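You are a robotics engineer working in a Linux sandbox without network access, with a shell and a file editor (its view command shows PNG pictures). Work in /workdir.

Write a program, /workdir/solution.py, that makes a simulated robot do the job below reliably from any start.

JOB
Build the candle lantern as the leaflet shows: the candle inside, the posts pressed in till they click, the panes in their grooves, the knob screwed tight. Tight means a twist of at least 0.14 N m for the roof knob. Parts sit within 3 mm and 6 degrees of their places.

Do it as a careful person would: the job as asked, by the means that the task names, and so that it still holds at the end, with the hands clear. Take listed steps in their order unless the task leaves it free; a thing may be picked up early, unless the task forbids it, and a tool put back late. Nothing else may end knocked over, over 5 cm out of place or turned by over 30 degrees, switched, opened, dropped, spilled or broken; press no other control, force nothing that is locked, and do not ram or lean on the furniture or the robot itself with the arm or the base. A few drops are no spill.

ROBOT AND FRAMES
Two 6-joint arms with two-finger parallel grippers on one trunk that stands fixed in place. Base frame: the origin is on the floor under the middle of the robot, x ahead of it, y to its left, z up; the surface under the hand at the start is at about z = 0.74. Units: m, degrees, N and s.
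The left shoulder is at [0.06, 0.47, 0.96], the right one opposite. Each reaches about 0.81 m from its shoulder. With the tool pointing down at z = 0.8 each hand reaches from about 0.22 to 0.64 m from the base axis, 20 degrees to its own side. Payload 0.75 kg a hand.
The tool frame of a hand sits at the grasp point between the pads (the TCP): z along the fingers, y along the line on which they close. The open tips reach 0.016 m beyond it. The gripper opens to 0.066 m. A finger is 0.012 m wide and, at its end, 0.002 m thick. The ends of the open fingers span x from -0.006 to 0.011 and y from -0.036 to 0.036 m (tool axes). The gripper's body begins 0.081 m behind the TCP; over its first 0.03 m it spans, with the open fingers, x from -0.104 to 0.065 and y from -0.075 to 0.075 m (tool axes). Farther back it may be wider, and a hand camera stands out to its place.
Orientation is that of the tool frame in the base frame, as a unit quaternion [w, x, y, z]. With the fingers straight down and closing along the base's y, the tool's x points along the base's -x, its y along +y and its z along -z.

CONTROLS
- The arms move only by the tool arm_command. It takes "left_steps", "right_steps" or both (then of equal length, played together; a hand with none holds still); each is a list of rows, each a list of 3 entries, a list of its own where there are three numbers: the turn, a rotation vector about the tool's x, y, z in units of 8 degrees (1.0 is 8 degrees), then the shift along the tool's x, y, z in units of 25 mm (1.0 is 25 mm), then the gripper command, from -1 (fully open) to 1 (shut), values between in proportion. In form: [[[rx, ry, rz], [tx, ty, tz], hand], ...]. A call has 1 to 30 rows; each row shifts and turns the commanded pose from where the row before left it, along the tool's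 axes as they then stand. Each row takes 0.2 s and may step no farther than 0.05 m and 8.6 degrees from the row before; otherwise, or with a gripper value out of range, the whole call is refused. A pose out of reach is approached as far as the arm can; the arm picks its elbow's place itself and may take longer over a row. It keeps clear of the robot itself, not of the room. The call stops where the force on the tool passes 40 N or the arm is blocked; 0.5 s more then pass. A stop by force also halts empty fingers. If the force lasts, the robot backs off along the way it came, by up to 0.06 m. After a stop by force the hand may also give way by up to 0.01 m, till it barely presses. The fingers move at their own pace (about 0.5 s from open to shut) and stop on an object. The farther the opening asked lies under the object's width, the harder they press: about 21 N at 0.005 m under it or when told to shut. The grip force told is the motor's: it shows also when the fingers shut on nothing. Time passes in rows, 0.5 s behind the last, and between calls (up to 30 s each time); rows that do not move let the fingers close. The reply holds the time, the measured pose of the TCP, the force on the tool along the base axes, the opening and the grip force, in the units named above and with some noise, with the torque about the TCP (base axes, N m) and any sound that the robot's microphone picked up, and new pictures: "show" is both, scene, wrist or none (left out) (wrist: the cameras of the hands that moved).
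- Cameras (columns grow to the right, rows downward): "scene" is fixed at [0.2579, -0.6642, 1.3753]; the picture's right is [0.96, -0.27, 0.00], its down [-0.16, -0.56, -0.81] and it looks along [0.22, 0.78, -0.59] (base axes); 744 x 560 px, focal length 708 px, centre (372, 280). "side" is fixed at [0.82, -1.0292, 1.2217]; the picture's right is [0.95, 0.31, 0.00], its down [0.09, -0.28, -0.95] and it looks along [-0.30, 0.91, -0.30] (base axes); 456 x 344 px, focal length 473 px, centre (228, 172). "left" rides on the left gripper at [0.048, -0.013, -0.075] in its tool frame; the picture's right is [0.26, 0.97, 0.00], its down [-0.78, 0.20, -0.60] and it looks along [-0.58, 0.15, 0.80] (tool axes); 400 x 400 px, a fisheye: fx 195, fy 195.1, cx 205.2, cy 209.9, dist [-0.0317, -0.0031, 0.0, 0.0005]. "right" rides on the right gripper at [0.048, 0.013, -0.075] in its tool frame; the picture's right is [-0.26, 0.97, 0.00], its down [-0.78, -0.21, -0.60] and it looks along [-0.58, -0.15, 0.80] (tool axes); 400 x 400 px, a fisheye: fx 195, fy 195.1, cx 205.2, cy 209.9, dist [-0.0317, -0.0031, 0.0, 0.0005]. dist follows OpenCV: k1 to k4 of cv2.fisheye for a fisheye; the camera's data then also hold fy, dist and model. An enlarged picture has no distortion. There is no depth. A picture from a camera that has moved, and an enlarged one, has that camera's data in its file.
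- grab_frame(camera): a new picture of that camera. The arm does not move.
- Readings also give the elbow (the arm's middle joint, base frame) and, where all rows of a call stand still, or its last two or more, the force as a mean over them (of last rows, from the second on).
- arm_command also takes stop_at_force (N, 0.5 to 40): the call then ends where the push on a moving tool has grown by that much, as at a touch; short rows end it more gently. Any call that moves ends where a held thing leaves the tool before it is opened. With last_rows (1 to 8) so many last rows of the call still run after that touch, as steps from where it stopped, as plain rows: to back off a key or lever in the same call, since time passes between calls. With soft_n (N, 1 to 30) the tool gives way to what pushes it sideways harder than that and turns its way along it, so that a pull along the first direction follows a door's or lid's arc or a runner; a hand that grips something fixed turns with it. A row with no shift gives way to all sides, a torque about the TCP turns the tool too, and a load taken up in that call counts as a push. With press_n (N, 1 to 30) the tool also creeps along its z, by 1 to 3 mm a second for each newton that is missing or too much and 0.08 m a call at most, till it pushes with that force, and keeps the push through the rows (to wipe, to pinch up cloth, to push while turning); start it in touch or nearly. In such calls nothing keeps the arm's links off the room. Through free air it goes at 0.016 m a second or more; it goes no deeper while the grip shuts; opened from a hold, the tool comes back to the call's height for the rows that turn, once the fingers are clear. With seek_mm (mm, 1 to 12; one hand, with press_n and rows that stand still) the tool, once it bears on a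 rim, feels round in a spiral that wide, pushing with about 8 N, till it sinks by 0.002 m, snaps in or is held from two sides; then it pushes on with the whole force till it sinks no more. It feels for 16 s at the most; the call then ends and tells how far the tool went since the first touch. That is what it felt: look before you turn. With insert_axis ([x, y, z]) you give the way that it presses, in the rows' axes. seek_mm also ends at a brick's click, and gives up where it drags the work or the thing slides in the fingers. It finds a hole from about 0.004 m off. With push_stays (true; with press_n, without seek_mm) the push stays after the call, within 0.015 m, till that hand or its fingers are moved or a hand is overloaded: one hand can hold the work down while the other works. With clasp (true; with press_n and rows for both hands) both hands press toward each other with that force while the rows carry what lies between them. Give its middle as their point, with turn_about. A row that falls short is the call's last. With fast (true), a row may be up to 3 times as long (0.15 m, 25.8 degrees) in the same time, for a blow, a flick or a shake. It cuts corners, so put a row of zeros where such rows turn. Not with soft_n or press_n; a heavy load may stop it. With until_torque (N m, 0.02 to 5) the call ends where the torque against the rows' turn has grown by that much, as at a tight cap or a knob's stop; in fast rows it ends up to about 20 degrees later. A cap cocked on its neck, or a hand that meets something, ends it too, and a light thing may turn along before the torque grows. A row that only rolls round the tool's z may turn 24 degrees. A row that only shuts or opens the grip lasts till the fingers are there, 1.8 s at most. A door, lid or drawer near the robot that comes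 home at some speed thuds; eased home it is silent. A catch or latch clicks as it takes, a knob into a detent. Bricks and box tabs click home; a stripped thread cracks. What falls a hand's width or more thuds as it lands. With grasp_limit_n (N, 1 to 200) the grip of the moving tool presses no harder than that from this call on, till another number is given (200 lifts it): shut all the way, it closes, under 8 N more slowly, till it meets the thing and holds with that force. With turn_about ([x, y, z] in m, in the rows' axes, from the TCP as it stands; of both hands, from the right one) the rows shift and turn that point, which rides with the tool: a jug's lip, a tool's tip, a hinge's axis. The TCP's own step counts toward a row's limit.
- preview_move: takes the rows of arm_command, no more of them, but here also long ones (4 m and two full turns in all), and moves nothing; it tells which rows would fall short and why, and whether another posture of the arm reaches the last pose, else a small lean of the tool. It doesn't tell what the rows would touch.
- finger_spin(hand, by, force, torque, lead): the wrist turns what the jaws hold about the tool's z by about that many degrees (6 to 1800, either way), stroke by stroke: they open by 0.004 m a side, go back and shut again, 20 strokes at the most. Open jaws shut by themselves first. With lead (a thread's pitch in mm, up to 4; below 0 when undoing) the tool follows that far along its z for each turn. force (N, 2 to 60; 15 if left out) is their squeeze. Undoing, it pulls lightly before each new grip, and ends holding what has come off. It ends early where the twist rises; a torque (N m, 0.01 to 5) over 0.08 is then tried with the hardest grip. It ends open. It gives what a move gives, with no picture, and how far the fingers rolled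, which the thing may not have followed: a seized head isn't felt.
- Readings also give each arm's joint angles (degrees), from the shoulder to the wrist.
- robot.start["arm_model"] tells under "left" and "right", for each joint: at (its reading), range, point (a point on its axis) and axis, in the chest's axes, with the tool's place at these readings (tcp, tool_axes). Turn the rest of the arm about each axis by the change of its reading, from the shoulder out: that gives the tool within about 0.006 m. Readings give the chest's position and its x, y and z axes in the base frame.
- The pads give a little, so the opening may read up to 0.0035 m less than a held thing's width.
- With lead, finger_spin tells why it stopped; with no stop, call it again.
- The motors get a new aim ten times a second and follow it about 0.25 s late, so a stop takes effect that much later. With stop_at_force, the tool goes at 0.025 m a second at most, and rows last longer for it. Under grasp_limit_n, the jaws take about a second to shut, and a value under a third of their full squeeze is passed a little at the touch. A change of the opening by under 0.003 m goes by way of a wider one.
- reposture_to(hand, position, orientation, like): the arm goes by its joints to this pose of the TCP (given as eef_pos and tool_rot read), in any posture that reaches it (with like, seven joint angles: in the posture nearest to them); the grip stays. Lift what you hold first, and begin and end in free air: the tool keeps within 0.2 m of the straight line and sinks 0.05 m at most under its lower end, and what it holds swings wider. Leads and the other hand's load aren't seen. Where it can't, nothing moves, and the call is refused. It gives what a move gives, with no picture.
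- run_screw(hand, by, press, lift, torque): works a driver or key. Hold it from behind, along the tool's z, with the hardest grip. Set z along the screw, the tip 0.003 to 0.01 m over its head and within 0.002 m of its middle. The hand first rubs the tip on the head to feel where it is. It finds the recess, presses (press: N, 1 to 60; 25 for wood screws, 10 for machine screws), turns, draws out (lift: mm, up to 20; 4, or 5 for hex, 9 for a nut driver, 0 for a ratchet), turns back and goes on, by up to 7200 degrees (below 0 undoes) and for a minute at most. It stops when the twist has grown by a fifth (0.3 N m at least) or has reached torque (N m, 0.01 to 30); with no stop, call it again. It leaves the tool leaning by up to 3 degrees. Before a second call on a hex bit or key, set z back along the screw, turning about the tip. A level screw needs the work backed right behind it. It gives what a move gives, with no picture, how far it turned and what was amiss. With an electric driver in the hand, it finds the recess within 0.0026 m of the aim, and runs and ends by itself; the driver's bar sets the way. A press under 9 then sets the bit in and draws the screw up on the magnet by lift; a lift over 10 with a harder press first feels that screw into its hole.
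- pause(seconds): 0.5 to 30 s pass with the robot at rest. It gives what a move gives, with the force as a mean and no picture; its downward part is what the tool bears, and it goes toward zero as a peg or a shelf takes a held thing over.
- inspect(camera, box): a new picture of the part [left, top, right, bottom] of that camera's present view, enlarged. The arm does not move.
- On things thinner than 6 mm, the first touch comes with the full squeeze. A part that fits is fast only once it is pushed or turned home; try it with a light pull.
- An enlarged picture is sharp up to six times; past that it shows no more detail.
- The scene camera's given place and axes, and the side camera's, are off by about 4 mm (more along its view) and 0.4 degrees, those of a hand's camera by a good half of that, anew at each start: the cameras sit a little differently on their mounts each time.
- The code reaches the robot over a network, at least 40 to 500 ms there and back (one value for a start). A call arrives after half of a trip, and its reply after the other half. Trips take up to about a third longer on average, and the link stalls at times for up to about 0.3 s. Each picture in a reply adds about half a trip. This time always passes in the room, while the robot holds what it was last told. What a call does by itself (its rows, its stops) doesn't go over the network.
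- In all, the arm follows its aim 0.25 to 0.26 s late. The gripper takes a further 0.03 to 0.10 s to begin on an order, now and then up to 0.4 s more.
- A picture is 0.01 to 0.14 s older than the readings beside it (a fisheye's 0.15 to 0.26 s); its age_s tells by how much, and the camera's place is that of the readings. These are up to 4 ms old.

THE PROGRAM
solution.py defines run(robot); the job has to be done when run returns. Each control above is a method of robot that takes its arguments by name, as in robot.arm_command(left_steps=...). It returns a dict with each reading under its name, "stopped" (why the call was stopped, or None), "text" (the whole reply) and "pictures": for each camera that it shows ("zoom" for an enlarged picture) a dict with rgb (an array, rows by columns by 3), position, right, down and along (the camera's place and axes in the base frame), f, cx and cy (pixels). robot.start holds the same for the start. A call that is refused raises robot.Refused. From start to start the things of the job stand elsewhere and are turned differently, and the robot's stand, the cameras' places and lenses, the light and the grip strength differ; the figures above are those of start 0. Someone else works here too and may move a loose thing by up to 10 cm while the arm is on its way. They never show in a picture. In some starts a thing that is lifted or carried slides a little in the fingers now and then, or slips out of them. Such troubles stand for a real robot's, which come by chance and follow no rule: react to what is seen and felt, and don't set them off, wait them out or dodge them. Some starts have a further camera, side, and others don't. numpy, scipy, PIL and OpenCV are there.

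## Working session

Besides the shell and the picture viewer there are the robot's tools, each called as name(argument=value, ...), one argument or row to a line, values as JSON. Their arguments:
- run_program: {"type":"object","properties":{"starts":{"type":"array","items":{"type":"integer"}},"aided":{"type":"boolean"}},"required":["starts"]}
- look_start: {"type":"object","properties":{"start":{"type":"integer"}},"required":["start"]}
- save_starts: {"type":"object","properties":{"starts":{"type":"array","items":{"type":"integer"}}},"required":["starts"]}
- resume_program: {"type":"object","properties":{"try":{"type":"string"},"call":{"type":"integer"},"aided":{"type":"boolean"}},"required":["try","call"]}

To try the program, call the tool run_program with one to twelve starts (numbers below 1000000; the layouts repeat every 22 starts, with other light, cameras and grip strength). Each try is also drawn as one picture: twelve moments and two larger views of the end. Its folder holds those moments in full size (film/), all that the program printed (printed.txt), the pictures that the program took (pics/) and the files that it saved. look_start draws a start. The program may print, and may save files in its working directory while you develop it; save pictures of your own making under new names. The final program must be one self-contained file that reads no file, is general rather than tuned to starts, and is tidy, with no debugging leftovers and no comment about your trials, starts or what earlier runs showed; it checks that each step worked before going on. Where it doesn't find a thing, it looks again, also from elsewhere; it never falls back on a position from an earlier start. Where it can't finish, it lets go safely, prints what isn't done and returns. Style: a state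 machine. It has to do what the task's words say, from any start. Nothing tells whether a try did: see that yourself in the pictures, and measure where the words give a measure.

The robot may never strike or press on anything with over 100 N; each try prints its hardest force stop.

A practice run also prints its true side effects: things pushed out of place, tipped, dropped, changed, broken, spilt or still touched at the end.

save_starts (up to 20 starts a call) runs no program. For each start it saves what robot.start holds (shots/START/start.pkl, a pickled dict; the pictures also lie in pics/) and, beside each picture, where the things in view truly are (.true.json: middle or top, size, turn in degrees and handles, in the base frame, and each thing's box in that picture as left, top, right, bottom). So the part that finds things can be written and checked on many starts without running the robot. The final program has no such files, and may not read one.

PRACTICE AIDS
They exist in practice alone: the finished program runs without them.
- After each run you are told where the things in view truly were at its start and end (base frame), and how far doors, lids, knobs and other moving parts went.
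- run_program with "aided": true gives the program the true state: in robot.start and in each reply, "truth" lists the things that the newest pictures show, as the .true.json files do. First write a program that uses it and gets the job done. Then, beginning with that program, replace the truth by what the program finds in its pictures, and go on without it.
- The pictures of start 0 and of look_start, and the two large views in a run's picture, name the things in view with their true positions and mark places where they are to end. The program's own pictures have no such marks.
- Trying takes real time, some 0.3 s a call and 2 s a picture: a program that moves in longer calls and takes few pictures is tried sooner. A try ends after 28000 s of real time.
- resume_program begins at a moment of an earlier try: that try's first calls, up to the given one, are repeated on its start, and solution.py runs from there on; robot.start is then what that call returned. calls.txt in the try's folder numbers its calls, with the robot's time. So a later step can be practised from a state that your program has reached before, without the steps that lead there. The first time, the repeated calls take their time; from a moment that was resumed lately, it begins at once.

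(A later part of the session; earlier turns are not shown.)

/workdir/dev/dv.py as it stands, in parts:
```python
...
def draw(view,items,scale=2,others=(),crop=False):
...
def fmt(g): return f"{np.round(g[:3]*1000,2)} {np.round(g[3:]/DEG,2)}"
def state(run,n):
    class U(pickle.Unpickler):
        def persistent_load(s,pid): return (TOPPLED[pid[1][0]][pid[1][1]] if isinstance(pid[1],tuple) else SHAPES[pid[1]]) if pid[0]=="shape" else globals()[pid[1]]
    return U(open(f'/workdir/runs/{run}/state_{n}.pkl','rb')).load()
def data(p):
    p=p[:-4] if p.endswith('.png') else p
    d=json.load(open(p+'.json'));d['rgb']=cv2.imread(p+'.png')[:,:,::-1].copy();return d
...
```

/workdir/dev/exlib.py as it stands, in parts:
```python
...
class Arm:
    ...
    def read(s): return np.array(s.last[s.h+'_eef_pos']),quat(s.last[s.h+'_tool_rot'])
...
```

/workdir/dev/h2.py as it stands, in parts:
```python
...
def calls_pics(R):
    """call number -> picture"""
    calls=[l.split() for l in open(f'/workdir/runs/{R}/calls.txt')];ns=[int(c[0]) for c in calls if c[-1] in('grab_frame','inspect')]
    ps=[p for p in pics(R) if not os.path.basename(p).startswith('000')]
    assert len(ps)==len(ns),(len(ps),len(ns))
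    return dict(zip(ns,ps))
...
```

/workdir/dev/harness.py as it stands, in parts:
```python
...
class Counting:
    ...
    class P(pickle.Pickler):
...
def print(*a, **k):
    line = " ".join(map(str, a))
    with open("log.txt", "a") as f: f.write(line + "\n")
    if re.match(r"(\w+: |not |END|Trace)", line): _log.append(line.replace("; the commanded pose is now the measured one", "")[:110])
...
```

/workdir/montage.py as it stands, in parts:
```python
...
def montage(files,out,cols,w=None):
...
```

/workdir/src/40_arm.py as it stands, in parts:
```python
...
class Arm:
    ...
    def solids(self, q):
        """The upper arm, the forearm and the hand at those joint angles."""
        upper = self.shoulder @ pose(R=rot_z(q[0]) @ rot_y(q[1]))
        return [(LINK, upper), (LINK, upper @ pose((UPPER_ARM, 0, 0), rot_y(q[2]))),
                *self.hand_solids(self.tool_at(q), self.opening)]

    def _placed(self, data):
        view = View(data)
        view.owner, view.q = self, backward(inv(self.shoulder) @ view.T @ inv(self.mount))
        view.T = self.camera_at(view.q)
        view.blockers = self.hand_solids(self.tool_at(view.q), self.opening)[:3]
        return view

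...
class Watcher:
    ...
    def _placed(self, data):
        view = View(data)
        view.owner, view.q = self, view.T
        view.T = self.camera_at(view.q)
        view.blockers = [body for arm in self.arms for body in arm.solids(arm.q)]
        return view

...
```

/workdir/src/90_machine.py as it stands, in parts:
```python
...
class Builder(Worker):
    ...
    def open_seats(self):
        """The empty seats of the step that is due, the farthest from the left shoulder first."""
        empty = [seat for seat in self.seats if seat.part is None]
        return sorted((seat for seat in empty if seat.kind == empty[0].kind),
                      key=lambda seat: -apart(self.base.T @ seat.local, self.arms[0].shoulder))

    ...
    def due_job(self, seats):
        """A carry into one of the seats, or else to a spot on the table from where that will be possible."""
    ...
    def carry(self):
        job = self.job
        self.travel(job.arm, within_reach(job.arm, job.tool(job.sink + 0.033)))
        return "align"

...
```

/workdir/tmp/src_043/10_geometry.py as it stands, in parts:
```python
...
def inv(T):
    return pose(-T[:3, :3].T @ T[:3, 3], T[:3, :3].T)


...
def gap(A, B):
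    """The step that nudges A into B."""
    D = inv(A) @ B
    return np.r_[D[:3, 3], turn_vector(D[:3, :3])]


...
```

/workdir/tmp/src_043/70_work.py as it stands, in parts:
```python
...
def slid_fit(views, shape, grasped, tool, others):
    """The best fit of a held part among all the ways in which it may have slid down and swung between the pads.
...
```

View /workdir/tmp/s110.jpg

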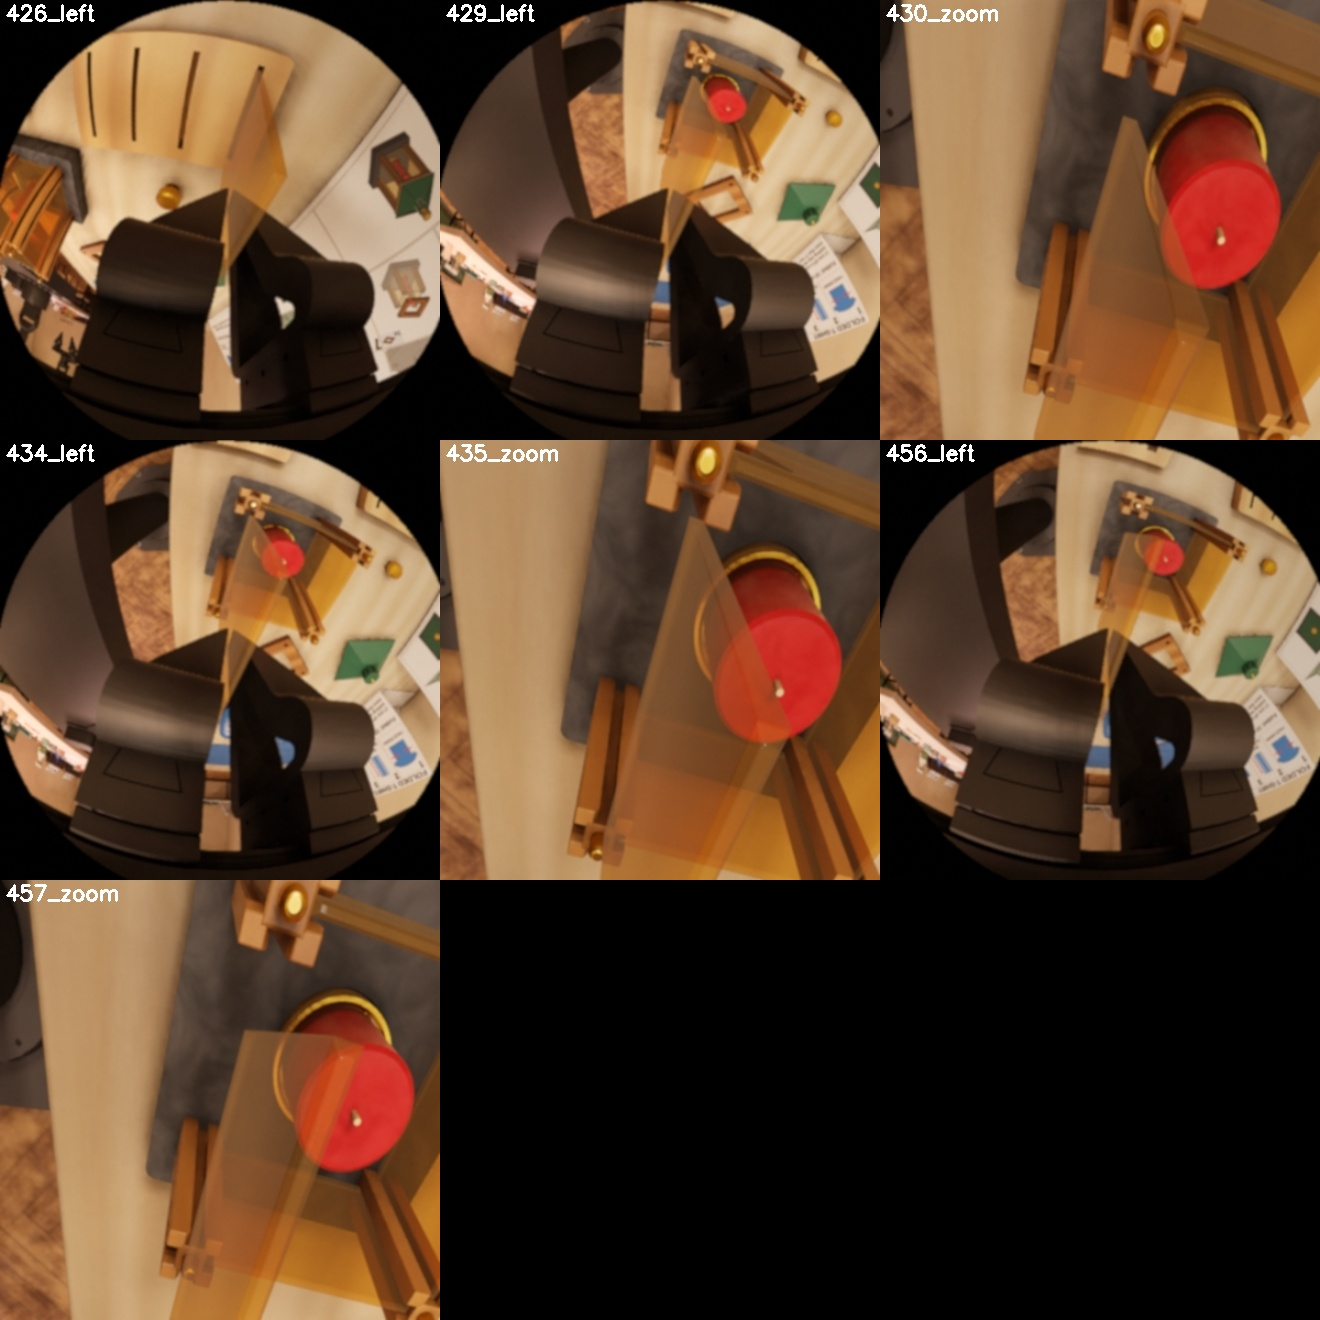

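```bash
cd /workdir; sed -n 366,450p runs/046_start110/log.txt; sed -n 530,640p runs/046_start110/log.txt
```

```text
  track pane rack 0.91 0.59 189 [ 0.12 -0.17  0.29] [ 0.   -0.   -0.13]
  other base 0.5 421
  other roof 0.73 72
  other post rack 0.75 54
    settle 2 [-2.1  0.1 -3.2] [-30. -22.  33.   1.  77.  60.] [ 0.26  1.03 -0.39 -0.04  0.45  0.33] [-14.1   8.5  -0.2]
    settle 3 [-0.2  0.6  1.6] [-30. -22.  34.   1.  76.  60.] [ 0.21  1.1  -0.37  0.06  0.32  0.28] [ 5.7 -3.4  0.1]
  pinch pane miss [-0.2  0.6  1.6] opening 2.1
  hold 0.88 0.59 90 [-0.3   0.96 -0.56] [0.3  0.37 0.1 ] 2.1
-- carry #354 t=835.7
-- align #356 t=844.8
  track base 0.78 0.49 1326 [0.18 0.13 0.36] [-0.04 -0.08  0.1 ]
  hold 0.78 0.5 202 [-0.7   0.42 -1.1 ] [0.12 0.2  0.06] 2.1
   slid? 0.74 0.46 [ 0.99 -0.32 -5.75] [-0.15 -4.    0.36]
    settle 2 [ 0.  -0.1  1.6] [-50. -51.  60.   1.  78. -40.] [ 0.21  1.17  0.55 -0.   -0.04  0.43] [ 6.1 -5.9  0. ]
  track base 0.78 0.51 1242 [0.12 0.3  0.36] [ 0.01 -0.06  0.14]
  hold 0.83 0.54 201 [-0.99  0.36 -0.74] [0.08 0.22 0.18] 2.1
  aligned 0.39 [-0.18  0.22 -0.  ] off [ -0.21   0.19 108.  ] [ 0.08 -0.03 -0.27]
-- insert #362 t=850.7
  lower 91.0 push None: [-0.08  0.25 91.68] [0.05 0.1  0.27] [ 5.9 -9.1  0.8] 2.1
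  track base 0.78 0.51 1179 [-0.23  0.08  0.41] [ 0.04 -0.   -0.05]
  hold 0.71 0.48 160 [ 0.02 -0.11  1.58] [-0.63 -0.36  0.17] 2.1
   slid? 0.87 0.55 [-0.28  0.39 -1.95] [-0.02  0.08  0.16]
  entered [ 0.25  0.18 92.87] [-0.06  0.24  0.34]
  lower 51.0 push None: [-0.77  0.1  53.18] [0.04 0.16 0.35] [-2.1  2.5 -2.4] 2.1
  lower 2.0 push None: [-0.97  0.18  3.58] [-0.11  0.08 -0.17] [ 1.8 -1.3 -1.5] 2.1
  lower 0.0 push None: [ 0.28 -0.4   1.  ] [ 0.01 -0.02 -0.05] [ 0.9 -1.1 -2.1] 2.1
  lower 0.0 push 5: [ 0.17 -0.36 -1.02] [-0.24  0.08  0.08] [-7.2  8.2  5.6] 2.1
-- release #369 t=867.7
  track base 0.83 0.52 703 [ 0.16 -0.6   0.06] [-0.01 -0.02  0.03]
  seated 0.97 124 [ 0.2  -0.1   0.51] [0.18 0.31 0.35] match 0.59
== state 373 decide t=873.9 cpu=187
-- fetch #373 t=873.9
  plan pane seat 0.34 left [603.6 179.1 827.9] yaw -88.0 lean [  0.7 -19.6] -> [323.9 50.1 845.9] yaw -98.7 lean [ -3.  -19.4]
  track pane rack 0.97 0.65 231 [-1.06  0.25  0.45] [ 0.01  0.01 -0.08]
  other base 0.44 573
  other roof 0.74 74
    settle 2 [-0.6  0.2 -2.6] [-23. -21.  24. -17.  77.  69.] [ 0.24  1.4  -0.27  0.11  0.36  0.26] [ 7.2 -3.   0.8]
    settle 2 [ 0.7 -0.8  4.9] [-23. -19.  29. -18.  71.  71.] [ 0.21  1.48 -0.1   0.08  0.46  0.18] [14.3 -6.7 -0.1]
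    settle 3 [ 0.3 -0.5  2.6] [-23. -19.  28. -18.  71.  71.] [ 0.21  1.6  -0.11  0.14  0.47  0.2 ] [12.2 -3.8 -0.7]
  pinch pane miss [ 0.3 -0.5  2.6] opening 2.4
  hold 0.91 0.52 168 [ 0.06  0.78 -0.43] [-0.04 -0.31 -0.02] 2.4
-- carry #383 t=895.6
-- align #385 t=906.0
  track base 0.79 0.54 1744 [0.54 0.08 0.89] [ 0.01 -0.07 -0.01]
  hold 0.48 0.34 311 [-0.04  0.31 -1.41] [-0.14  1.22 -0.4 ] 2.4
   slid? 0.76 0.5 [  1.07  -0.13 -12.24] [ 0.11 -6.25 -0.3 ]
    settle 2 [-2.3  1.5 -7.5] [-55. -56.  70.  -9.  63.  49.] [ 0.48 -0.05  0.38 -0.07  0.24  0.3 ] [-1.6  3.2  8.6]
    settle 3 [-1.8  1.7 -7.4] [-55. -56.  70.  -9.  63.  49.] [ 0.53 -0.46  0.33 -0.11  0.15  0.18] [ 0.7  0.4 13.2]
  track base 0.81 0.55 1678 [-0.37 -0.07  0.81] [-0.02  0.02 -0.07]
  hold 0.66 0.39 287 [ 0.53 -0.44 -0.79] [ 1.06 -0.51 -0.17] 2.2
   slid? 0.71 0.42 [ 4.52  0.38 23.36] [ 0.48 -1.29  0.47]
    settle 2 [-4.5 -1.5 -7.5] [-55. -56.  71.  -8.  62.  49.] [ 0.85 -1.42 -0.08 -0.03  0.13  0.07] [-2.4  9.  21.1]
    settle 3 [-7.  -4.  -5.6] [-55. -56.  71.  -8.  63.  49.] [ 1.16 -1.74 -0.2   0.2   0.21  0.15] [-4.7 13.1 19.3]
  aligned 1.29 [-6.99 -3.99 -5.59] off [  5.01  -6.3  113.59] [-0.43  0.28  0.25]
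align: the pane does not come to rest over its place
== state 395 recover t=922.5 cpu=190
  review base 0.53 2645 [0.35 0.06 0.13] [ 0.02 -0.08  0.01]
  review frame 0.73 925 [ 0.17  0.13 -0.19] [ 0.01 -0.04  0.01]
  review roof 0.65 1291 [ 0.16  0.03 -0.15] [-0.01 -0.    0.12]
  review post rack 0.58 152 [-0.05 -0.39 -0.05] [ 0.   -0.01 -0.29]
  review pane rack 0.63 955 [ 0.4  -0.74  0.08] [-0.01 -0.06 -0.15]
  review knob 0.56 457 [-0.71 -0.42  0.03] [-0.  0. -0.]
-- carry #408 t=954.6
-- align #412 t=975.8
  track base 0.8 0.52 1627 [-0.29  0.13  0.74] [-0.05 -0.01  0.05]
  hold 0.42 0.23 280 [ 0.58 -0.17 -0.96] [-0.11 -0.01 -0.6 ] 2.2
   slid? 0.98 0.56 [ 2.71  0.89 15.76] [ -0.38 -12.12   0.12]
    settle 2 [ 1.  -0.2  0.5] [-59. -50.  57.  -0.  79.  42.] [ 0.14  0.55  0.81  0.14 -0.05  0.31] [ 2.8 -3.6  0.5]
  track base 0.78 0.5 1605 [-0.25  0.05  0.7 ] [-0.06 -0.02  0.06]
  hold 0.91 0.51 170 [ 0.24 -0.13 -0.01] [-0.   -0.16  0.09] 2.2
    settle 2 [-0.1  0.6  1.3] [-59. -49.  56.  -0.  79.  42.] [ 0.16  0.56  0.83  0.09 -0.06  0.34] [ 3.9 -6.7  0.7]
    settle 3 [ 0.  -0.   1.8] [-59. -49.  57.  -0.  79.  42.] [ 0.16  0.64  0.85  0.09 -0.1   0.34] [ 0.3  0.1 -1.8]
  aligned 0.16 [ 0.04 -0.04  1.84] off [  0.04   0.05 106.16] [ 0.08 -0.04 -0.  ]
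-- insert #421 t=989.7
  lower 91.0 push None: [ 0.91 -0.26 90.45] [-0.09 -0.06 -0.  ] [-0.5  3.2 -1.7] 2.2
  track base 0.77 0.52 1517 [ 0.08 -0.25  0.63] [-0.06 -0.01 -0.01]
  hold 0.85 0.54 167 [-0.29 -0.06 -0.1 ] [ 0.06 -0.75  0.18] 2.2
  entered [-0.23 -0.18 90.38] [-0.03  0.53 -0.08]
  lower 51.0 push None: [-0.26  0.19 49.84] [-0.11 -0.08 -0.01] [ 2.2 -3.3 -1.1] 2.2
  lower 2.0 push None: [-0.32  0.12  1.68] [-0.17  0.05 -0.1 ] [ 2.2 -2.9  0.2] 2.2
  lower 0.0 push None: [-0.52  0.16  1.69] [-0.    0.06 -0.02] [-2.2  2.9 -1. ] 2.2
  lower 0.0 push 5: [-0.85 -0.74  1.39] [-0.26  0.29 -0.01] [-4.2  5.6 10.9] 2.2
-- release #428 t=1004.0
  track base 0.76 0.54 870 [-0.02  0.29  0.24] [ 0.01 -0.05 -0.03]
  seated 0.92 151 [0.46 0.1  0.24] [-0.03 -0.02  0.05] match 0.56
-- examine #521 t=1215.3
  stance 0 (0.94, -4)
  stance 90 (0.81, -28)
  stance 61 (0.9, 133)
  stance 180 (1.47, 0)
-- fetch #529 t=1258.1
  plan knob table 0.28 left [498.2 84.5 761.4] yaw -120.2 lean [-14.4 -24.8] -> [529.8 297.4 761.4] yaw -80.2 lean [  4.9 -28.2]
  track knob 0.92 0.62 91 [-1.58 -2.13  0.03] [-0. -0. -0.]
    settle 2 [-0.7 -0.7  0.8] [-33. -16.  37. -31.  69. 101.] [ 0.28  0.88 -0.51  0.1   0.15  0.35] [ 1.9 -0.5 -2.1]
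    settle 3 [-1.1  0.3 -2.9] [-33. -16.  37. -31.  69. 101.] [ 0.3   0.83 -0.67  0.12  0.29  0.33] [-9.8  6.5  1.1]
  pinch knob miss [-1.1  0.3 -2.9] opening 26.5
  hold 0.74 0.63 81 [-1.69  0.88 -0.45] [-0.11  0.19  0.05] 26.5
   slid? 0.83 0.62 [-1.38  0.59 -1.67] [-0.1   2.88  0.05]
-- carry #538 t=1283.0
-- align #539 t=1288.8
  hold 0.84 0.62 82 [-1.72  0.84 -0.35] [-0.08  0.22  0.04] 26.5
    settle 2 [-0.2  1.1  0.7] [-10. -38.  82. -42.  42. 104.] [ 0.03  1.27 -0.8  -0.31  0.66  0.42] [-2.   0.4 -2. ]
-- insert #542 t=1293.6
  lower 0.0 push 4: [ 1.56 -1.68  1.46] [-0.41  0.01  0.53] [-0.5  0.6  7.9] 26.5
-- release #543 t=1296.5
== state 546 decide t=1302.1 cpu=219
-- examine #546 t=1302.1
  stance 0 (1.0, -12)
  stance 90 (0.76, 3)
  stance 61 (0.9, 152)
  stance 180 (1.54, 0)
-- fetch #552 t=1311.3
  plan knob table 0.27 left [537.4 295.4 759.2] yaw 0.0 lean [-19.6  -0. ] -> [525.4 349.8 762.4] yaw 36.1 lean [35.5 25.9]
  track knob 0.91 0.77 84 [-1.29  0.8   0.01] [ 0. -0.  0.]
  pinch knob miss [ 0.5 -0.   1. ] opening 26.1
  hold 0.63 0.67 70 [ 0.18  0.07 -0.28] [-0.03 -0.03 -0.01] 26.1
   slid? 0.63 0.7 [ 0.75 -0.13 -1.68] [-0.03  0.58 -0.01]
-- carry #559 t=1327.7
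-- align #560 t=1335.4
  hold 0.78 0.58 69 [-0.11 -0.04 -0.48] [-0.01 -0.14 -0.  ] 26.1
   slid? 0.84 0.59 [ 0.38 -0.15 -1.31] [-0.01 -0.51 -0.  ]
-- insert #562 t=1338.5
  lower 0.0 push 4: [ 0.66 -1.05  0.08] [ 0.08 -0.57  0.15] [-2.6  1.8  7.4] 26.1
-- release #563 t=1341.5
== state 566 decide t=1347.2 cpu=222
-- examine #566 t=1347.2
  stance 0 (0.76, 1)
  stance 90 (0.79, 137)
  stance 61 (0.95, 48)
  stance 180 (0.8, 0)
-- fetch #572 t=1358.6
  plan knob table 0.9 left [520.8 358.0 763.6] yaw 48.2 lean [-19.1 -21.4] -> [548.0 371.8 763.1] yaw 39.1 lean [22.9 18.6]
  track knob 0.79 0.44 106 [-0.62  0.06 -0.07] [-0.    0.01  0.24]
    settle 2 [-0.6 -0.   0.2] [ -5. -26.  59. -23.  76. -42.] [ 0.08  1.25 -1.05 -0.53  0.44  0.46] [ 6.8 -1.2 -1.2]
  pinch knob miss [-0.6 -0.   0.2] opening 25.6
  hold 0.73 0.35 81 [-0.93 -0.21  0.27] [ 0.02  0.51 -0.01] 25.6
   slid? 0.58 0.45 [ 6.61 -0.95  0.13] [ -0.02 -24.01   0.02]
-- carry #580 t=1377.2
-- align #581 t=1383.6
  hold 0.78 0.41 80 [-1.04 -0.3   0.43] [0.   0.44 0.  ] 25.6
   slid? 0.56 0.49 [ 5.57 -0.56  2.32] [ -0.   -25.48   0.01]
-- insert #583 t=1386.8
  lower 0.0 push 4: [ 1.85 -0.58 -0.18] [-0.16 -0.2   0.11] [-1.9 -0.5  8.8] 25.6
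-- release #584 t=1389.8
== state 587 decide t=1395.5 cpu=225
-- examine #587 t=1395.5
  stance 0 (1.47, 0)
  stance 90 (0.69, -15)
  stance 61 (0.82, 123)
  stance 180 (0.9, 0)
== state 593 decide t=1406.5 cpu=227
-- fetch #593 t=1406.5
  plan knob seat 1.0 left [552.9 374.8 762.5] yaw 0.0 lean [0. 0.] -> [369.5 53.9 948.5] yaw 26.6 lean [0. 0.]
  track knob 0.87 0.68 97 [-0.22  0.21 -0.06] [ 0.   -0.   -0.02]
  pinch knob miss [ 0.2  0.3 -0.6] opening 26.1
  hold 0.87 0.53 83 [-0.46 -0.14  0.02] [-0.02 -0.13  0.  ] 26.1
-- carry #600 t=1422.2
-- align #602 t=1432.7
  track base 0.91 0.62 222 [ 0.35  0.63 -0.01] [-0.02  0.    0.21]
  hold 0.8 0.53 87 [ 0.79 -0.2  -0.27] [-0.02 -0.2   0.  ] 26.1
  hold 0.79 0.57 82 [ 0.55 -0.52 -0.13] [-0.02 -0.25 -0.  ] 26.1
   slid? 0.59 0.58 [ 4.15 -1.22 -0.7 ] [  0.   -19.79   0.  ]
    settle 2 [-0.4 -1.  -0.1] [ -54.  -45.   47.    1.   86. -150.] [ 0.03  0.55  0.17  0.25 -0.06  0.24] [-3.5  6.1 -3.5]
    settle 3 [-0.  -0.  -0.6] [ -54.  -45.   46.    1.   86. -150.] [ 0.03  0.54  0.15  0.25 -0.05  0.23] [ 3.  -3.5  1.8]
  aligned 0.41 [-0.05 -0.02 -0.6 ] off [ 0.01 -0.05 18.6 ] [-0.02  0.03  0.05]
-- insert #608 t=1441.8
  lower 6.0 push 4: [-0.75  0.08  5.59] [-0.01  0.18  0.11] [-3.1  3.3  7.2] 26.1
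-- screw #609 t=1444.9
  stroke False q5 159 0.02 [-1.8  3.7  4.9] 26.0
  track base 0.86 0.6 203 [-0.6  -0.52  0.13] [-0.02  0.01 -0.77]
  knob 0.88 0.6 107 [ 0.02 -0.09  5.7 ] [ 0.17 -0.09 -0.  ]
    settle 2 [ 1.4  1.  -1.8] [ -54.  -45.   48.    1.   84. -160.] [-0.01  0.21  0.22  0.32  0.02  0.13] [-3.2  4.8 -1.6]
    settle 3 [ 0.  -0.8 -1.2] [ -54.  -45.   48.    1.   84. -160.] [0.01 0.12 0.26 0.32 0.03 0.17] [-6.8  8.1 -3.1]
  centred [ 0.  -0.8 -1.2]
  stroke False q5 160 0.02 [-1.4  1.8  5.8] 26.4
  track base 0.86 0.62 205 [0.21 0.12 0.21] [-0.02  0.01 -0.18]
  knob 0.9 0.63 108 [ 0.01 -0.08  4.97] [ 0.13 -0.1   0.  ]
    settle 2 [-0.1  0.8  1.8] [ -54.  -44.   48.    1.   84. -160.] [-0.01  0.39  0.3   0.24 -0.07  0.21] [-1.6  2.3 -2.9]
    settle 3 [-0.5  0.3  0.3] [ -54.  -44.   48.    1.   84. -160.] [-0.01  0.4   0.28  0.24 -0.1   0.22] [ 0.1  0.4 -0.7]
  centred [-0.5  0.3  0.3]
  stroke False q5 159 0.02 [ 1.6 -0.9  6.7] 25.8
  track base 0.83 0.62 193 [ 0.04 -0.26  0.19] [-0.02  0.01  0.13]
  knob 0.9 0.61 111 [ 0.05 -0.16  4.09] [ 0.1  -0.08 -0.  ]
  centred [-0.1  0.2  0.3]
  stroke False q5 160 0.03 [-2.7  3.6  4.3] 26.5
  track base 0.87 0.63 206 [-0.16 -0.05  0.13] [-0.02  0.01 -0.35]
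  knob 0.93 0.66 109 [ 0.01 -0.1   3.12] [ 0.17 -0.09  0.  ]
  centred [-0.  -0.6 -0.3]
  stroke False q5 159 0.03 [-2.2  3.6  2.2] 26.5
  track base 0.89 0.64 195 [-0.16  0.21  0.13] [-0.02  0.01  0.35]
  knob 0.87 0.65 109 [-0.01 -0.12  2.34] [ 0.17 -0.11 -0.  ]
  centred [-0.2  0.3 -0.5]
  stroke False q5 160 0.04 [ 5.5 -6.7 11. ] 26.0
  track base 0.87 0.64 196 [ 0.62 -0.07  0.12] [-0.03  0.    0.05]
  knob 0.93 0.66 107 [ 0.04 -0.06  1.43] [ 0.12 -0.14  0.  ]
  centred [-0.1 -0.6  0.2]
```

```bash
cd /workdir; cat dev/h2.py; cat dev/harness.py; ls runs/046_start110 | head -60; cat runs/046_start110/pics/429_left.json; sed -n 380,396p runs/046_start110/calls.txt | cut -c1-220
```

```text
exec(open('/workdir/dev/dv.py').read()); machine()
import re
def calls_pics(R):
    """call number -> picture"""
    calls=[l.split() for l in open(f'/workdir/runs/{R}/calls.txt')];ns=[int(c[0]) for c in calls if c[-1] in('grab_frame','inspect')]
    ps=[p for p in pics(R) if not os.path.basename(p).startswith('000')]
    assert len(ps)==len(ns),(len(ps),len(ns))
    return dict(zip(ns,ps))
if __name__=='__main__':
    R='033_start13';P=calls_pics(R);w=state(R,439) if os.path.exists(f'runs/{R}/state_439.pkl') else state(R,max(int(re.findall(r'\d+',f)[-1]) for f in glob.glob(f'runs/{R}/state_*') if int(re.findall(r'\d+',f)[-1])<448))
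    arm=w.arms[1];arm.opening=.033;ims=[]
    for n in [k for k in P if 448<k<515]:print(n,P[n][-14:],end='; ')
    for n in (451,453,468,485,502,513):
        v=arm._placed(data(P[n]));g,o=w.world.group(w.base);ims.append(draw(v,[(g,w.base.T)],1.5))
    montage(ims,'tmp/a.png',3)


# ================================================================ DEV
import pickle, time, os, traceback
np.set_printoptions(precision=4, suppress=True, linewidth=200)
class Counting:
    def __init__(s, r): s._r = r; s.start = r.start; s.n = 0; s.last = r.start; s.truth = {}; s.note(r.start)
    def note(s, out):
        if out.get("truth"): s.truth = out["truth"]
    def __getattr__(s, k):
        if k.startswith("_"): raise AttributeError(k)
        f = getattr(s._r, k)
        if k == "Refused": return f
        def g(**a):
            out = f(**a); s.n += 1; s.note(out)
            if "t" in out: s.last = out
            txt = out.get("text", "")
            extra = [l for l in txt.split("\n") if l and not l.startswith(("t:", "left_", "right_", "left joints", "right joints", "stops so far", "chest", "truth", "It is shown", "Shown", "Picture")) and k not in ("grab_frame", "inspect")]
            if extra: print("   #%d %s: %s" % (s.n, k, " | ".join(extra)[:400]))
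            return out
        return g
NAMES = {'lantern base':'base','candle socket':'socket','red pillar candle':'candle','amber glass pane':'pane','top frame':'frame','lantern roof':'roof','lantern post':'post','roof knob':'knob','post rack':'post rack','pane rack':'pane rack'}
def things_of(t): return t["things"] if isinstance(t, dict) else t
def say_truth(rob, kind):
    rob.grab_frame(camera="scene")
    for t in things_of(rob.truth):
        if NAMES.get(t["name"]) in kind: print("   TRUE", t["name"], t["centre"], t["yaw"], "tilt", t["tilt"], t["foot_top_z"])
def show(T): return f"[{T[0,3]*1000:.1f} {T[1,3]*1000:.1f} {T[2,3]*1000:.1f}] yaw {yaw_of(T)/DEG:.1f} lean {np.round(T[:2,2]/DEG,1)}"
def fmt(g): return f"{np.round(g[:3]*1000,2)} {np.round(g[3:]/DEG,2)}"
_pic = [0]
def overlay(view, items, tag, others=()):
    sc = 2 if view.width <= 400 else 1.2
    im = cv2.resize(view.rgb[:, :, ::-1], None, fx=sc, fy=sc, interpolation=cv2.INTER_CUBIC)
    for k, (g, T) in enumerate(items):
        for p in Outline(view, g, T, others).pixels:
            cv2.circle(im, tuple(np.rint(((p+.5)*sc-.5)*16).astype(int)), 14, [(255,255,0),(0,255,0),(255,0,255)][k%3], -1, cv2.LINE_AA, 4)
    _pic[0] += 1; cv2.putText(im, f"{_pic[0]} {tag}", (5, 22), 0, .7, (255, 255, 255), 2); cv2.imwrite(f"v{_pic[0]:03d}.jpg", im)
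def snap(w, point, tag, r=0.05):
    v = w.scene.look(); z = w.scene.zoom(v, np.array(point) + np.array([[r,r,r],[-r,-r,-r],[r,-r,0],[-r,r,0]]))
    overlay(z, [], tag)
def all_shapes(): return {**SHAPES, **{(k, i): s for k in TOPPLED for i, s in enumerate(TOPPLED[k])}}
def dump(w, tag):
    objs = [w] + w.arms + [w.scene]; rob = w.robot
    for o in objs: o.robot = None
    class P(pickle.Pickler):
        def persistent_id(s, o):
            if isinstance(o, Shape): return ("shape", next(k for k, v in all_shapes().items() if v is o))
            if isinstance(o, type) and globals().get(o.__name__) is o and o.__module__ == Shape.__module__: return ("class", o.__name__)
    with open(f"state_{rob.n}.pkl", "wb") as f: P(f).dump(w)
    for o in objs: o.robot = rob
    print(f"== state {rob.n} {tag} t={rob.last.get('t')} cpu={time.process_time():.0f}")
def undump(data, rob):
    import io
    class U(pickle.Unpickler):
        def persistent_load(s, pid): return all_shapes()[pid[1]] if pid[0] == "shape" else globals()[pid[1]]
    w = U(io.BytesIO(data)).load()
    for o in [w] + w.arms + [w.scene]: o.robot = rob
    for t in w.world.kit: t.__dict__.setdefault("unsure", False)
    return w

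def dev_others(w, view, thing):
    out = []
    for o in w.world.roots():
        if o is not thing.root:
            g, others = w.world.group(o); f = refine([view], g, o.T, ON_TABLE, others)
            if f.count: out.append(f"{o.kind} {f.support:.2f}/{f.match:.2f}/{f.count}/{apart(f.T, o.T)*1000:.0f}")
    print("  others", ", ".join(out))
def truth_list(rob): return [(NAMES[t["name"]], t) for t in things_of(rob.truth) if t["name"] in NAMES] if rob.truth else []
def dev_state(w, state):
    rob = w.robot
    if state in ("decide", "recover"): dump(w, state)
    else: print(f"-- {state} #{rob.n} t={rob.last.get('t')}")
    if state in ("decide", "recover", "report") and rob.truth and w.world.things:
        rob.grab_frame(camera="scene"); L = truth_list(rob); bad = []
        for t in w.world.things:
            c = [u for n, u in L if n == t.kind]
            if not c: continue
            mid = apply(t.T, t.shape.middle); u = min(c, key=lambda u: norm(np.array(u["centre"]) - mid))
            dz = u["foot_top_z"][0] + (0.012 if t.kind == "post" else 0) - t.T[2, 3]; d = norm(np.array(u["centre"][:2]) - mid[:2])
            if d > 0.013 or abs(dz) > 0.0014 or u["tilt"] > 3: bad.append(f"{t.kind} d={d*1000:.0f} dz={dz*1000:.0f} tilt={u['tilt']} at {u['centre']}")
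        if bad: print("  !!TRUTH", "; ".join(bad))
def dev_snap(w, view): overlay(view, [], "recover #%d" % w.robot.n)
import builtins, sys
_log = []
def print(*a, **k):
    line = " ".join(map(str, a))
    with open("log.txt", "a") as f: f.write(line + "\n")
    if re.match(r"(\w+: |not |END|Trace)", line): _log.append(line.replace("; the commanded pose is now the measured one", "")[:110])
import re
def run(robot):
    rob = Counting(robot)
    try:
        if STATE: rob.n = CALL; w = undump(STATE, rob); w.work(RESUME(w))
        else: w = Builder(rob); w.work()
    except Exception: print(traceback.format_exc()); _log.append(traceback.format_exc()[-300:])
    else: print("END filled", sum(s.part is not None for s in w.seats), "calls", rob.n, "t", rob.last.get("t"), "cpu %.0f" % time.process_time())
    builtins.print("\n".join(_log[-5:]))
def RESUME(w): return "decide"
calls.txt
film
film.png
log.txt
pics
printed.txt
solution.py
state_100.pkl
state_123.pkl
state_145.pkl
state_184.pkl
state_210.pkl
state_238.pkl
state_259.pkl
state_271.pkl
state_301.pkl
state_345.pkl
state_373.pkl
state_395.pkl
state_432.pkl
state_459.pkl
state_48.pkl
state_488.pkl
state_501.pkl
state_521.pkl
state_546.pkl
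state_55.pkl
state_566.pkl
state_587.pkl
state_593.pkl
state_61.pkl
state_696.pkl
state_79.pkl
v001.jpg
v002.jpg
v003.jpg
v004.jpg
v005.jpg
v006.jpg
v007.jpg
v008.jpg
v009.jpg
v010.jpg
v011.jpg
v012.jpg
v013.jpg
v014.jpg
v015.jpg
{"position": [0.3222, 0.1184, 1.0312], "right": [0.9976, 0.0584, -0.0381], "down": [0.0638, -0.5405, 0.8389], "along": [0.0284, -0.8393, -0.5429], "f": 195.0, "cx": 205.2, "cy": 209.9, "fy": 195.1, "dist": [-0.0317, -0.0031, 0.0, 0.0005], "model": "fisheye", "age_s": 0.182}380 890.9 s arm_command
381 892.7 s arm_command
382 895.6 s arm_command
383 896.1 s grab_frame
384 901.3 s arm_command
385 906.0 s arm_command
386 906.4 s grab_frame
387 907.1 s inspect
388 910.8 s arm_command
389 912.8 s arm_command
390 914.5 s arm_command
391 914.9 s grab_frame
392 915.5 s inspect
393 918.6 s arm_command
394 920.6 s arm_command
395 922.5 s arm_command
396 923.9 s arm_command
```

```bash
cd /workdir; cat dev/dv.py | head -70; cat > dev/h3.py <<'E'
exec(open('/workdir/dev/h2.py').read().split("if __name__")[0])
import time
R='046_start110';P=calls_pics(R);w=state(R,373)
job=w.due_job(w.open_seats());arm=job.arm;th=job.thing;arm.opening=.0024
for ns in ((383,),(386,387),(391,392),(413,414)):
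    if ns[0] not in P: print([k for k in P if 405<k<420]); continue
    views=[arm._placed(data(P[n])) for n in ns]; arm.q=views[0].q
    grasped=inv(job.carry.grasp); others=w.world.solids([th])
    t=time.time();f=slid_fit(views,th.shape,grasped,arm.tool,others)
    print(ns,round(f.support,2),round(f.match,2),f.count,fmt(gap(arm.tool,f.T)),time.time()-t)
    montage([draw(v,[([(th.shape,grasped)],f.T)],1.5) for v in views],f'tmp/a{ns[0]}.png',2)
E
python3 dev/h3.py
```

```text
import glob,json,pickle,os,sys
for _f in sorted(glob.glob('/workdir/src/[1-8]*.py')): exec(compile(open(_f).read(),_f,'exec'))
np.set_printoptions(precision=4,suppress=True,linewidth=200)
sys.path.insert(0,'/workdir')
from montage import montage
def load(p):
    p=p[:-4] if p.endswith('.png') else p
    d=json.load(open(p+'.json'));d['rgb']=cv2.imread(p+'.png')[:,:,::-1].copy();return View(d)
NAMES={'lantern base':'base','candle socket':'socket','red pillar candle':'candle','amber glass pane':'pane','top frame':'frame','lantern roof':'roof','lantern post':'post','roof knob':'knob','post rack':'post rack','pane rack':'pane rack'}
def truth_of(things):
    out={}
    for t in things:
        if t['name'] in NAMES:
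            n=NAMES[t['name']];z=t['foot_top_z'][0]+(TENON*MM if n=='post' else 0)
            out.setdefault(n,[]).append(upright(t['centre'][0],t['centre'][1],z,t['yaw']*DEG))
    return out
def truth(s):
    L=[]
    for f in glob.glob(f'/workdir/shots/{s}/pics/*.true.json'):
        for t in json.load(open(f))['things']:
            if not any(t['name']==u['name'] and t['centre']==u['centre'] for u in L): L.append(t)
    return truth_of(L)
def G(n): return [(SHAPES[n],np.eye(4))]
def draw(view,items,scale=2,others=(),crop=False):
    im=cv2.resize(view.rgb[:,:,::-1],None,fx=scale,fy=scale,interpolation=cv2.INTER_CUBIC);allp=[]
    for k,(g,T) in enumerate(items):
        o=Outline(view,g,T,list(others)+[(s,T2@l) for j,(g2,T2) in enumerate(items) if j!=k for s,l in g2])
        for p in o.pixels:
            q=(p+0.5)*scale-0.5;allp.append(q);cv2.circle(im,tuple(np.rint(q*16).astype(int)),16,[(255,255,0),(0,255,0),(255,0,255),(255,80,80)][k%4],-1,cv2.LINE_AA,4)
    if crop and allp:
        a=np.maximum(np.min(allp,0)-25,0).astype(int);b=(np.max(allp,0)+25).astype(int);im=im[a[1]:b[1],a[0]:b[0]]
    return im
def show(T): return f"[{T[0,3]*1000:.1f} {T[1,3]*1000:.1f} {T[2,3]*1000:.1f}] yaw {yaw_of(T)/DEG:.1f} lean {np.round(T[:2,2]/DEG,1)}"
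def grid(view,g,T,r=0.02,st=0.001,blur=1.5,yaws=(0,)):
    a=np.arange(-r,r+1e-9,st);best=None
    for y in yaws:
        T0=T@pose(R=rot_z(y*DEG));P=np.array([shifted(T0,(x,yy,0)) for x in a for yy in a]);s=Outline(view,g,T0).scores(P,blur)
        if best is None or s.max()>best[0]: best=(s.max(),P[s.argmax()])
    return best[1]
class FakeRobot:
    def __init__(s,start): s.start=pickle.load(open(f'/workdir/shots/{start}/start.pkl','rb'))
def world_from(tr,noise=0,rng=np.random.default_rng(0)):
    w=World();common=np.r_[rng.normal(0,3*noise,2),0]
    def nz(T): return nudged(shifted(T,common),np.r_[rng.normal(0,noise,2),0,0,0,rng.normal(0,noise*8)])
    for n in tr:
        if n not in('post','pane'): w.one(n).put(nz(pose((*tr[n][0][:2,3],TABLE),tr[n][0][:3,:3])));w.one(n).home=w.one(n).T
    w.edge=.255
    return w
def fmt(g): return f"{np.round(g[:3]*1000,2)} {np.round(g[3:]/DEG,2)}"
def state(run,n):
    class U(pickle.Unpickler):
        def persistent_load(s,pid): return (TOPPLED[pid[1][0]][pid[1][1]] if isinstance(pid[1],tuple) else SHAPES[pid[1]]) if pid[0]=="shape" else globals()[pid[1]]
    return U(open(f'/workdir/runs/{run}/state_{n}.pkl','rb')).load()
def data(p):
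    p=p[:-4] if p.endswith('.png') else p
    d=json.load(open(p+'.json'));d['rgb']=cv2.imread(p+'.png')[:,:,::-1].copy();return d
def machine():
    g=globals();src=''.join(l for l in open('/workdir/src/90_machine.py') if not l.rstrip().endswith('#D'));exec(compile(src,'90','exec'),g)
def pics(run,cam=None):
    """pictures in order of the calls that took them"""
    return [f for f in sorted(glob.glob(f'/workdir/runs/{run}/pics/*.png')) if cam is None or cam in os.path.basename(f)]
(383,) 0.92 0.52 166 [-1.62 -0.01 -5.04] [-0.26 -0.71  0.01] 0.42836761474609375
(386, 387) 0.72 0.5 292 [ 2.06 -0.13 -1.19] [-0.21 -6.71  0.03] 0.7687206268310547
(391, 392) 0.58 0.4 251 [ 8.   -0.73 24.08] [-0.53 -8.69  0.71] 0.7952680587768555
(413, 414) 0.96 0.56 166 [ 5.44 -0.15  0.64] [ -0.24 -18.51  -0.1 ] 0.7463018894195557
```

```bash
cd /workdir; python3 -c "
import cv2,numpy as np
a=[cv2.imread(f'tmp/a{n}.png') for n in (386,391,413)]
cv2.imwrite('tmp/a.jpg',np.vstack(a)[:, :])
print(a[0].shape)"
```

```text
(600, 1200, 3)
```

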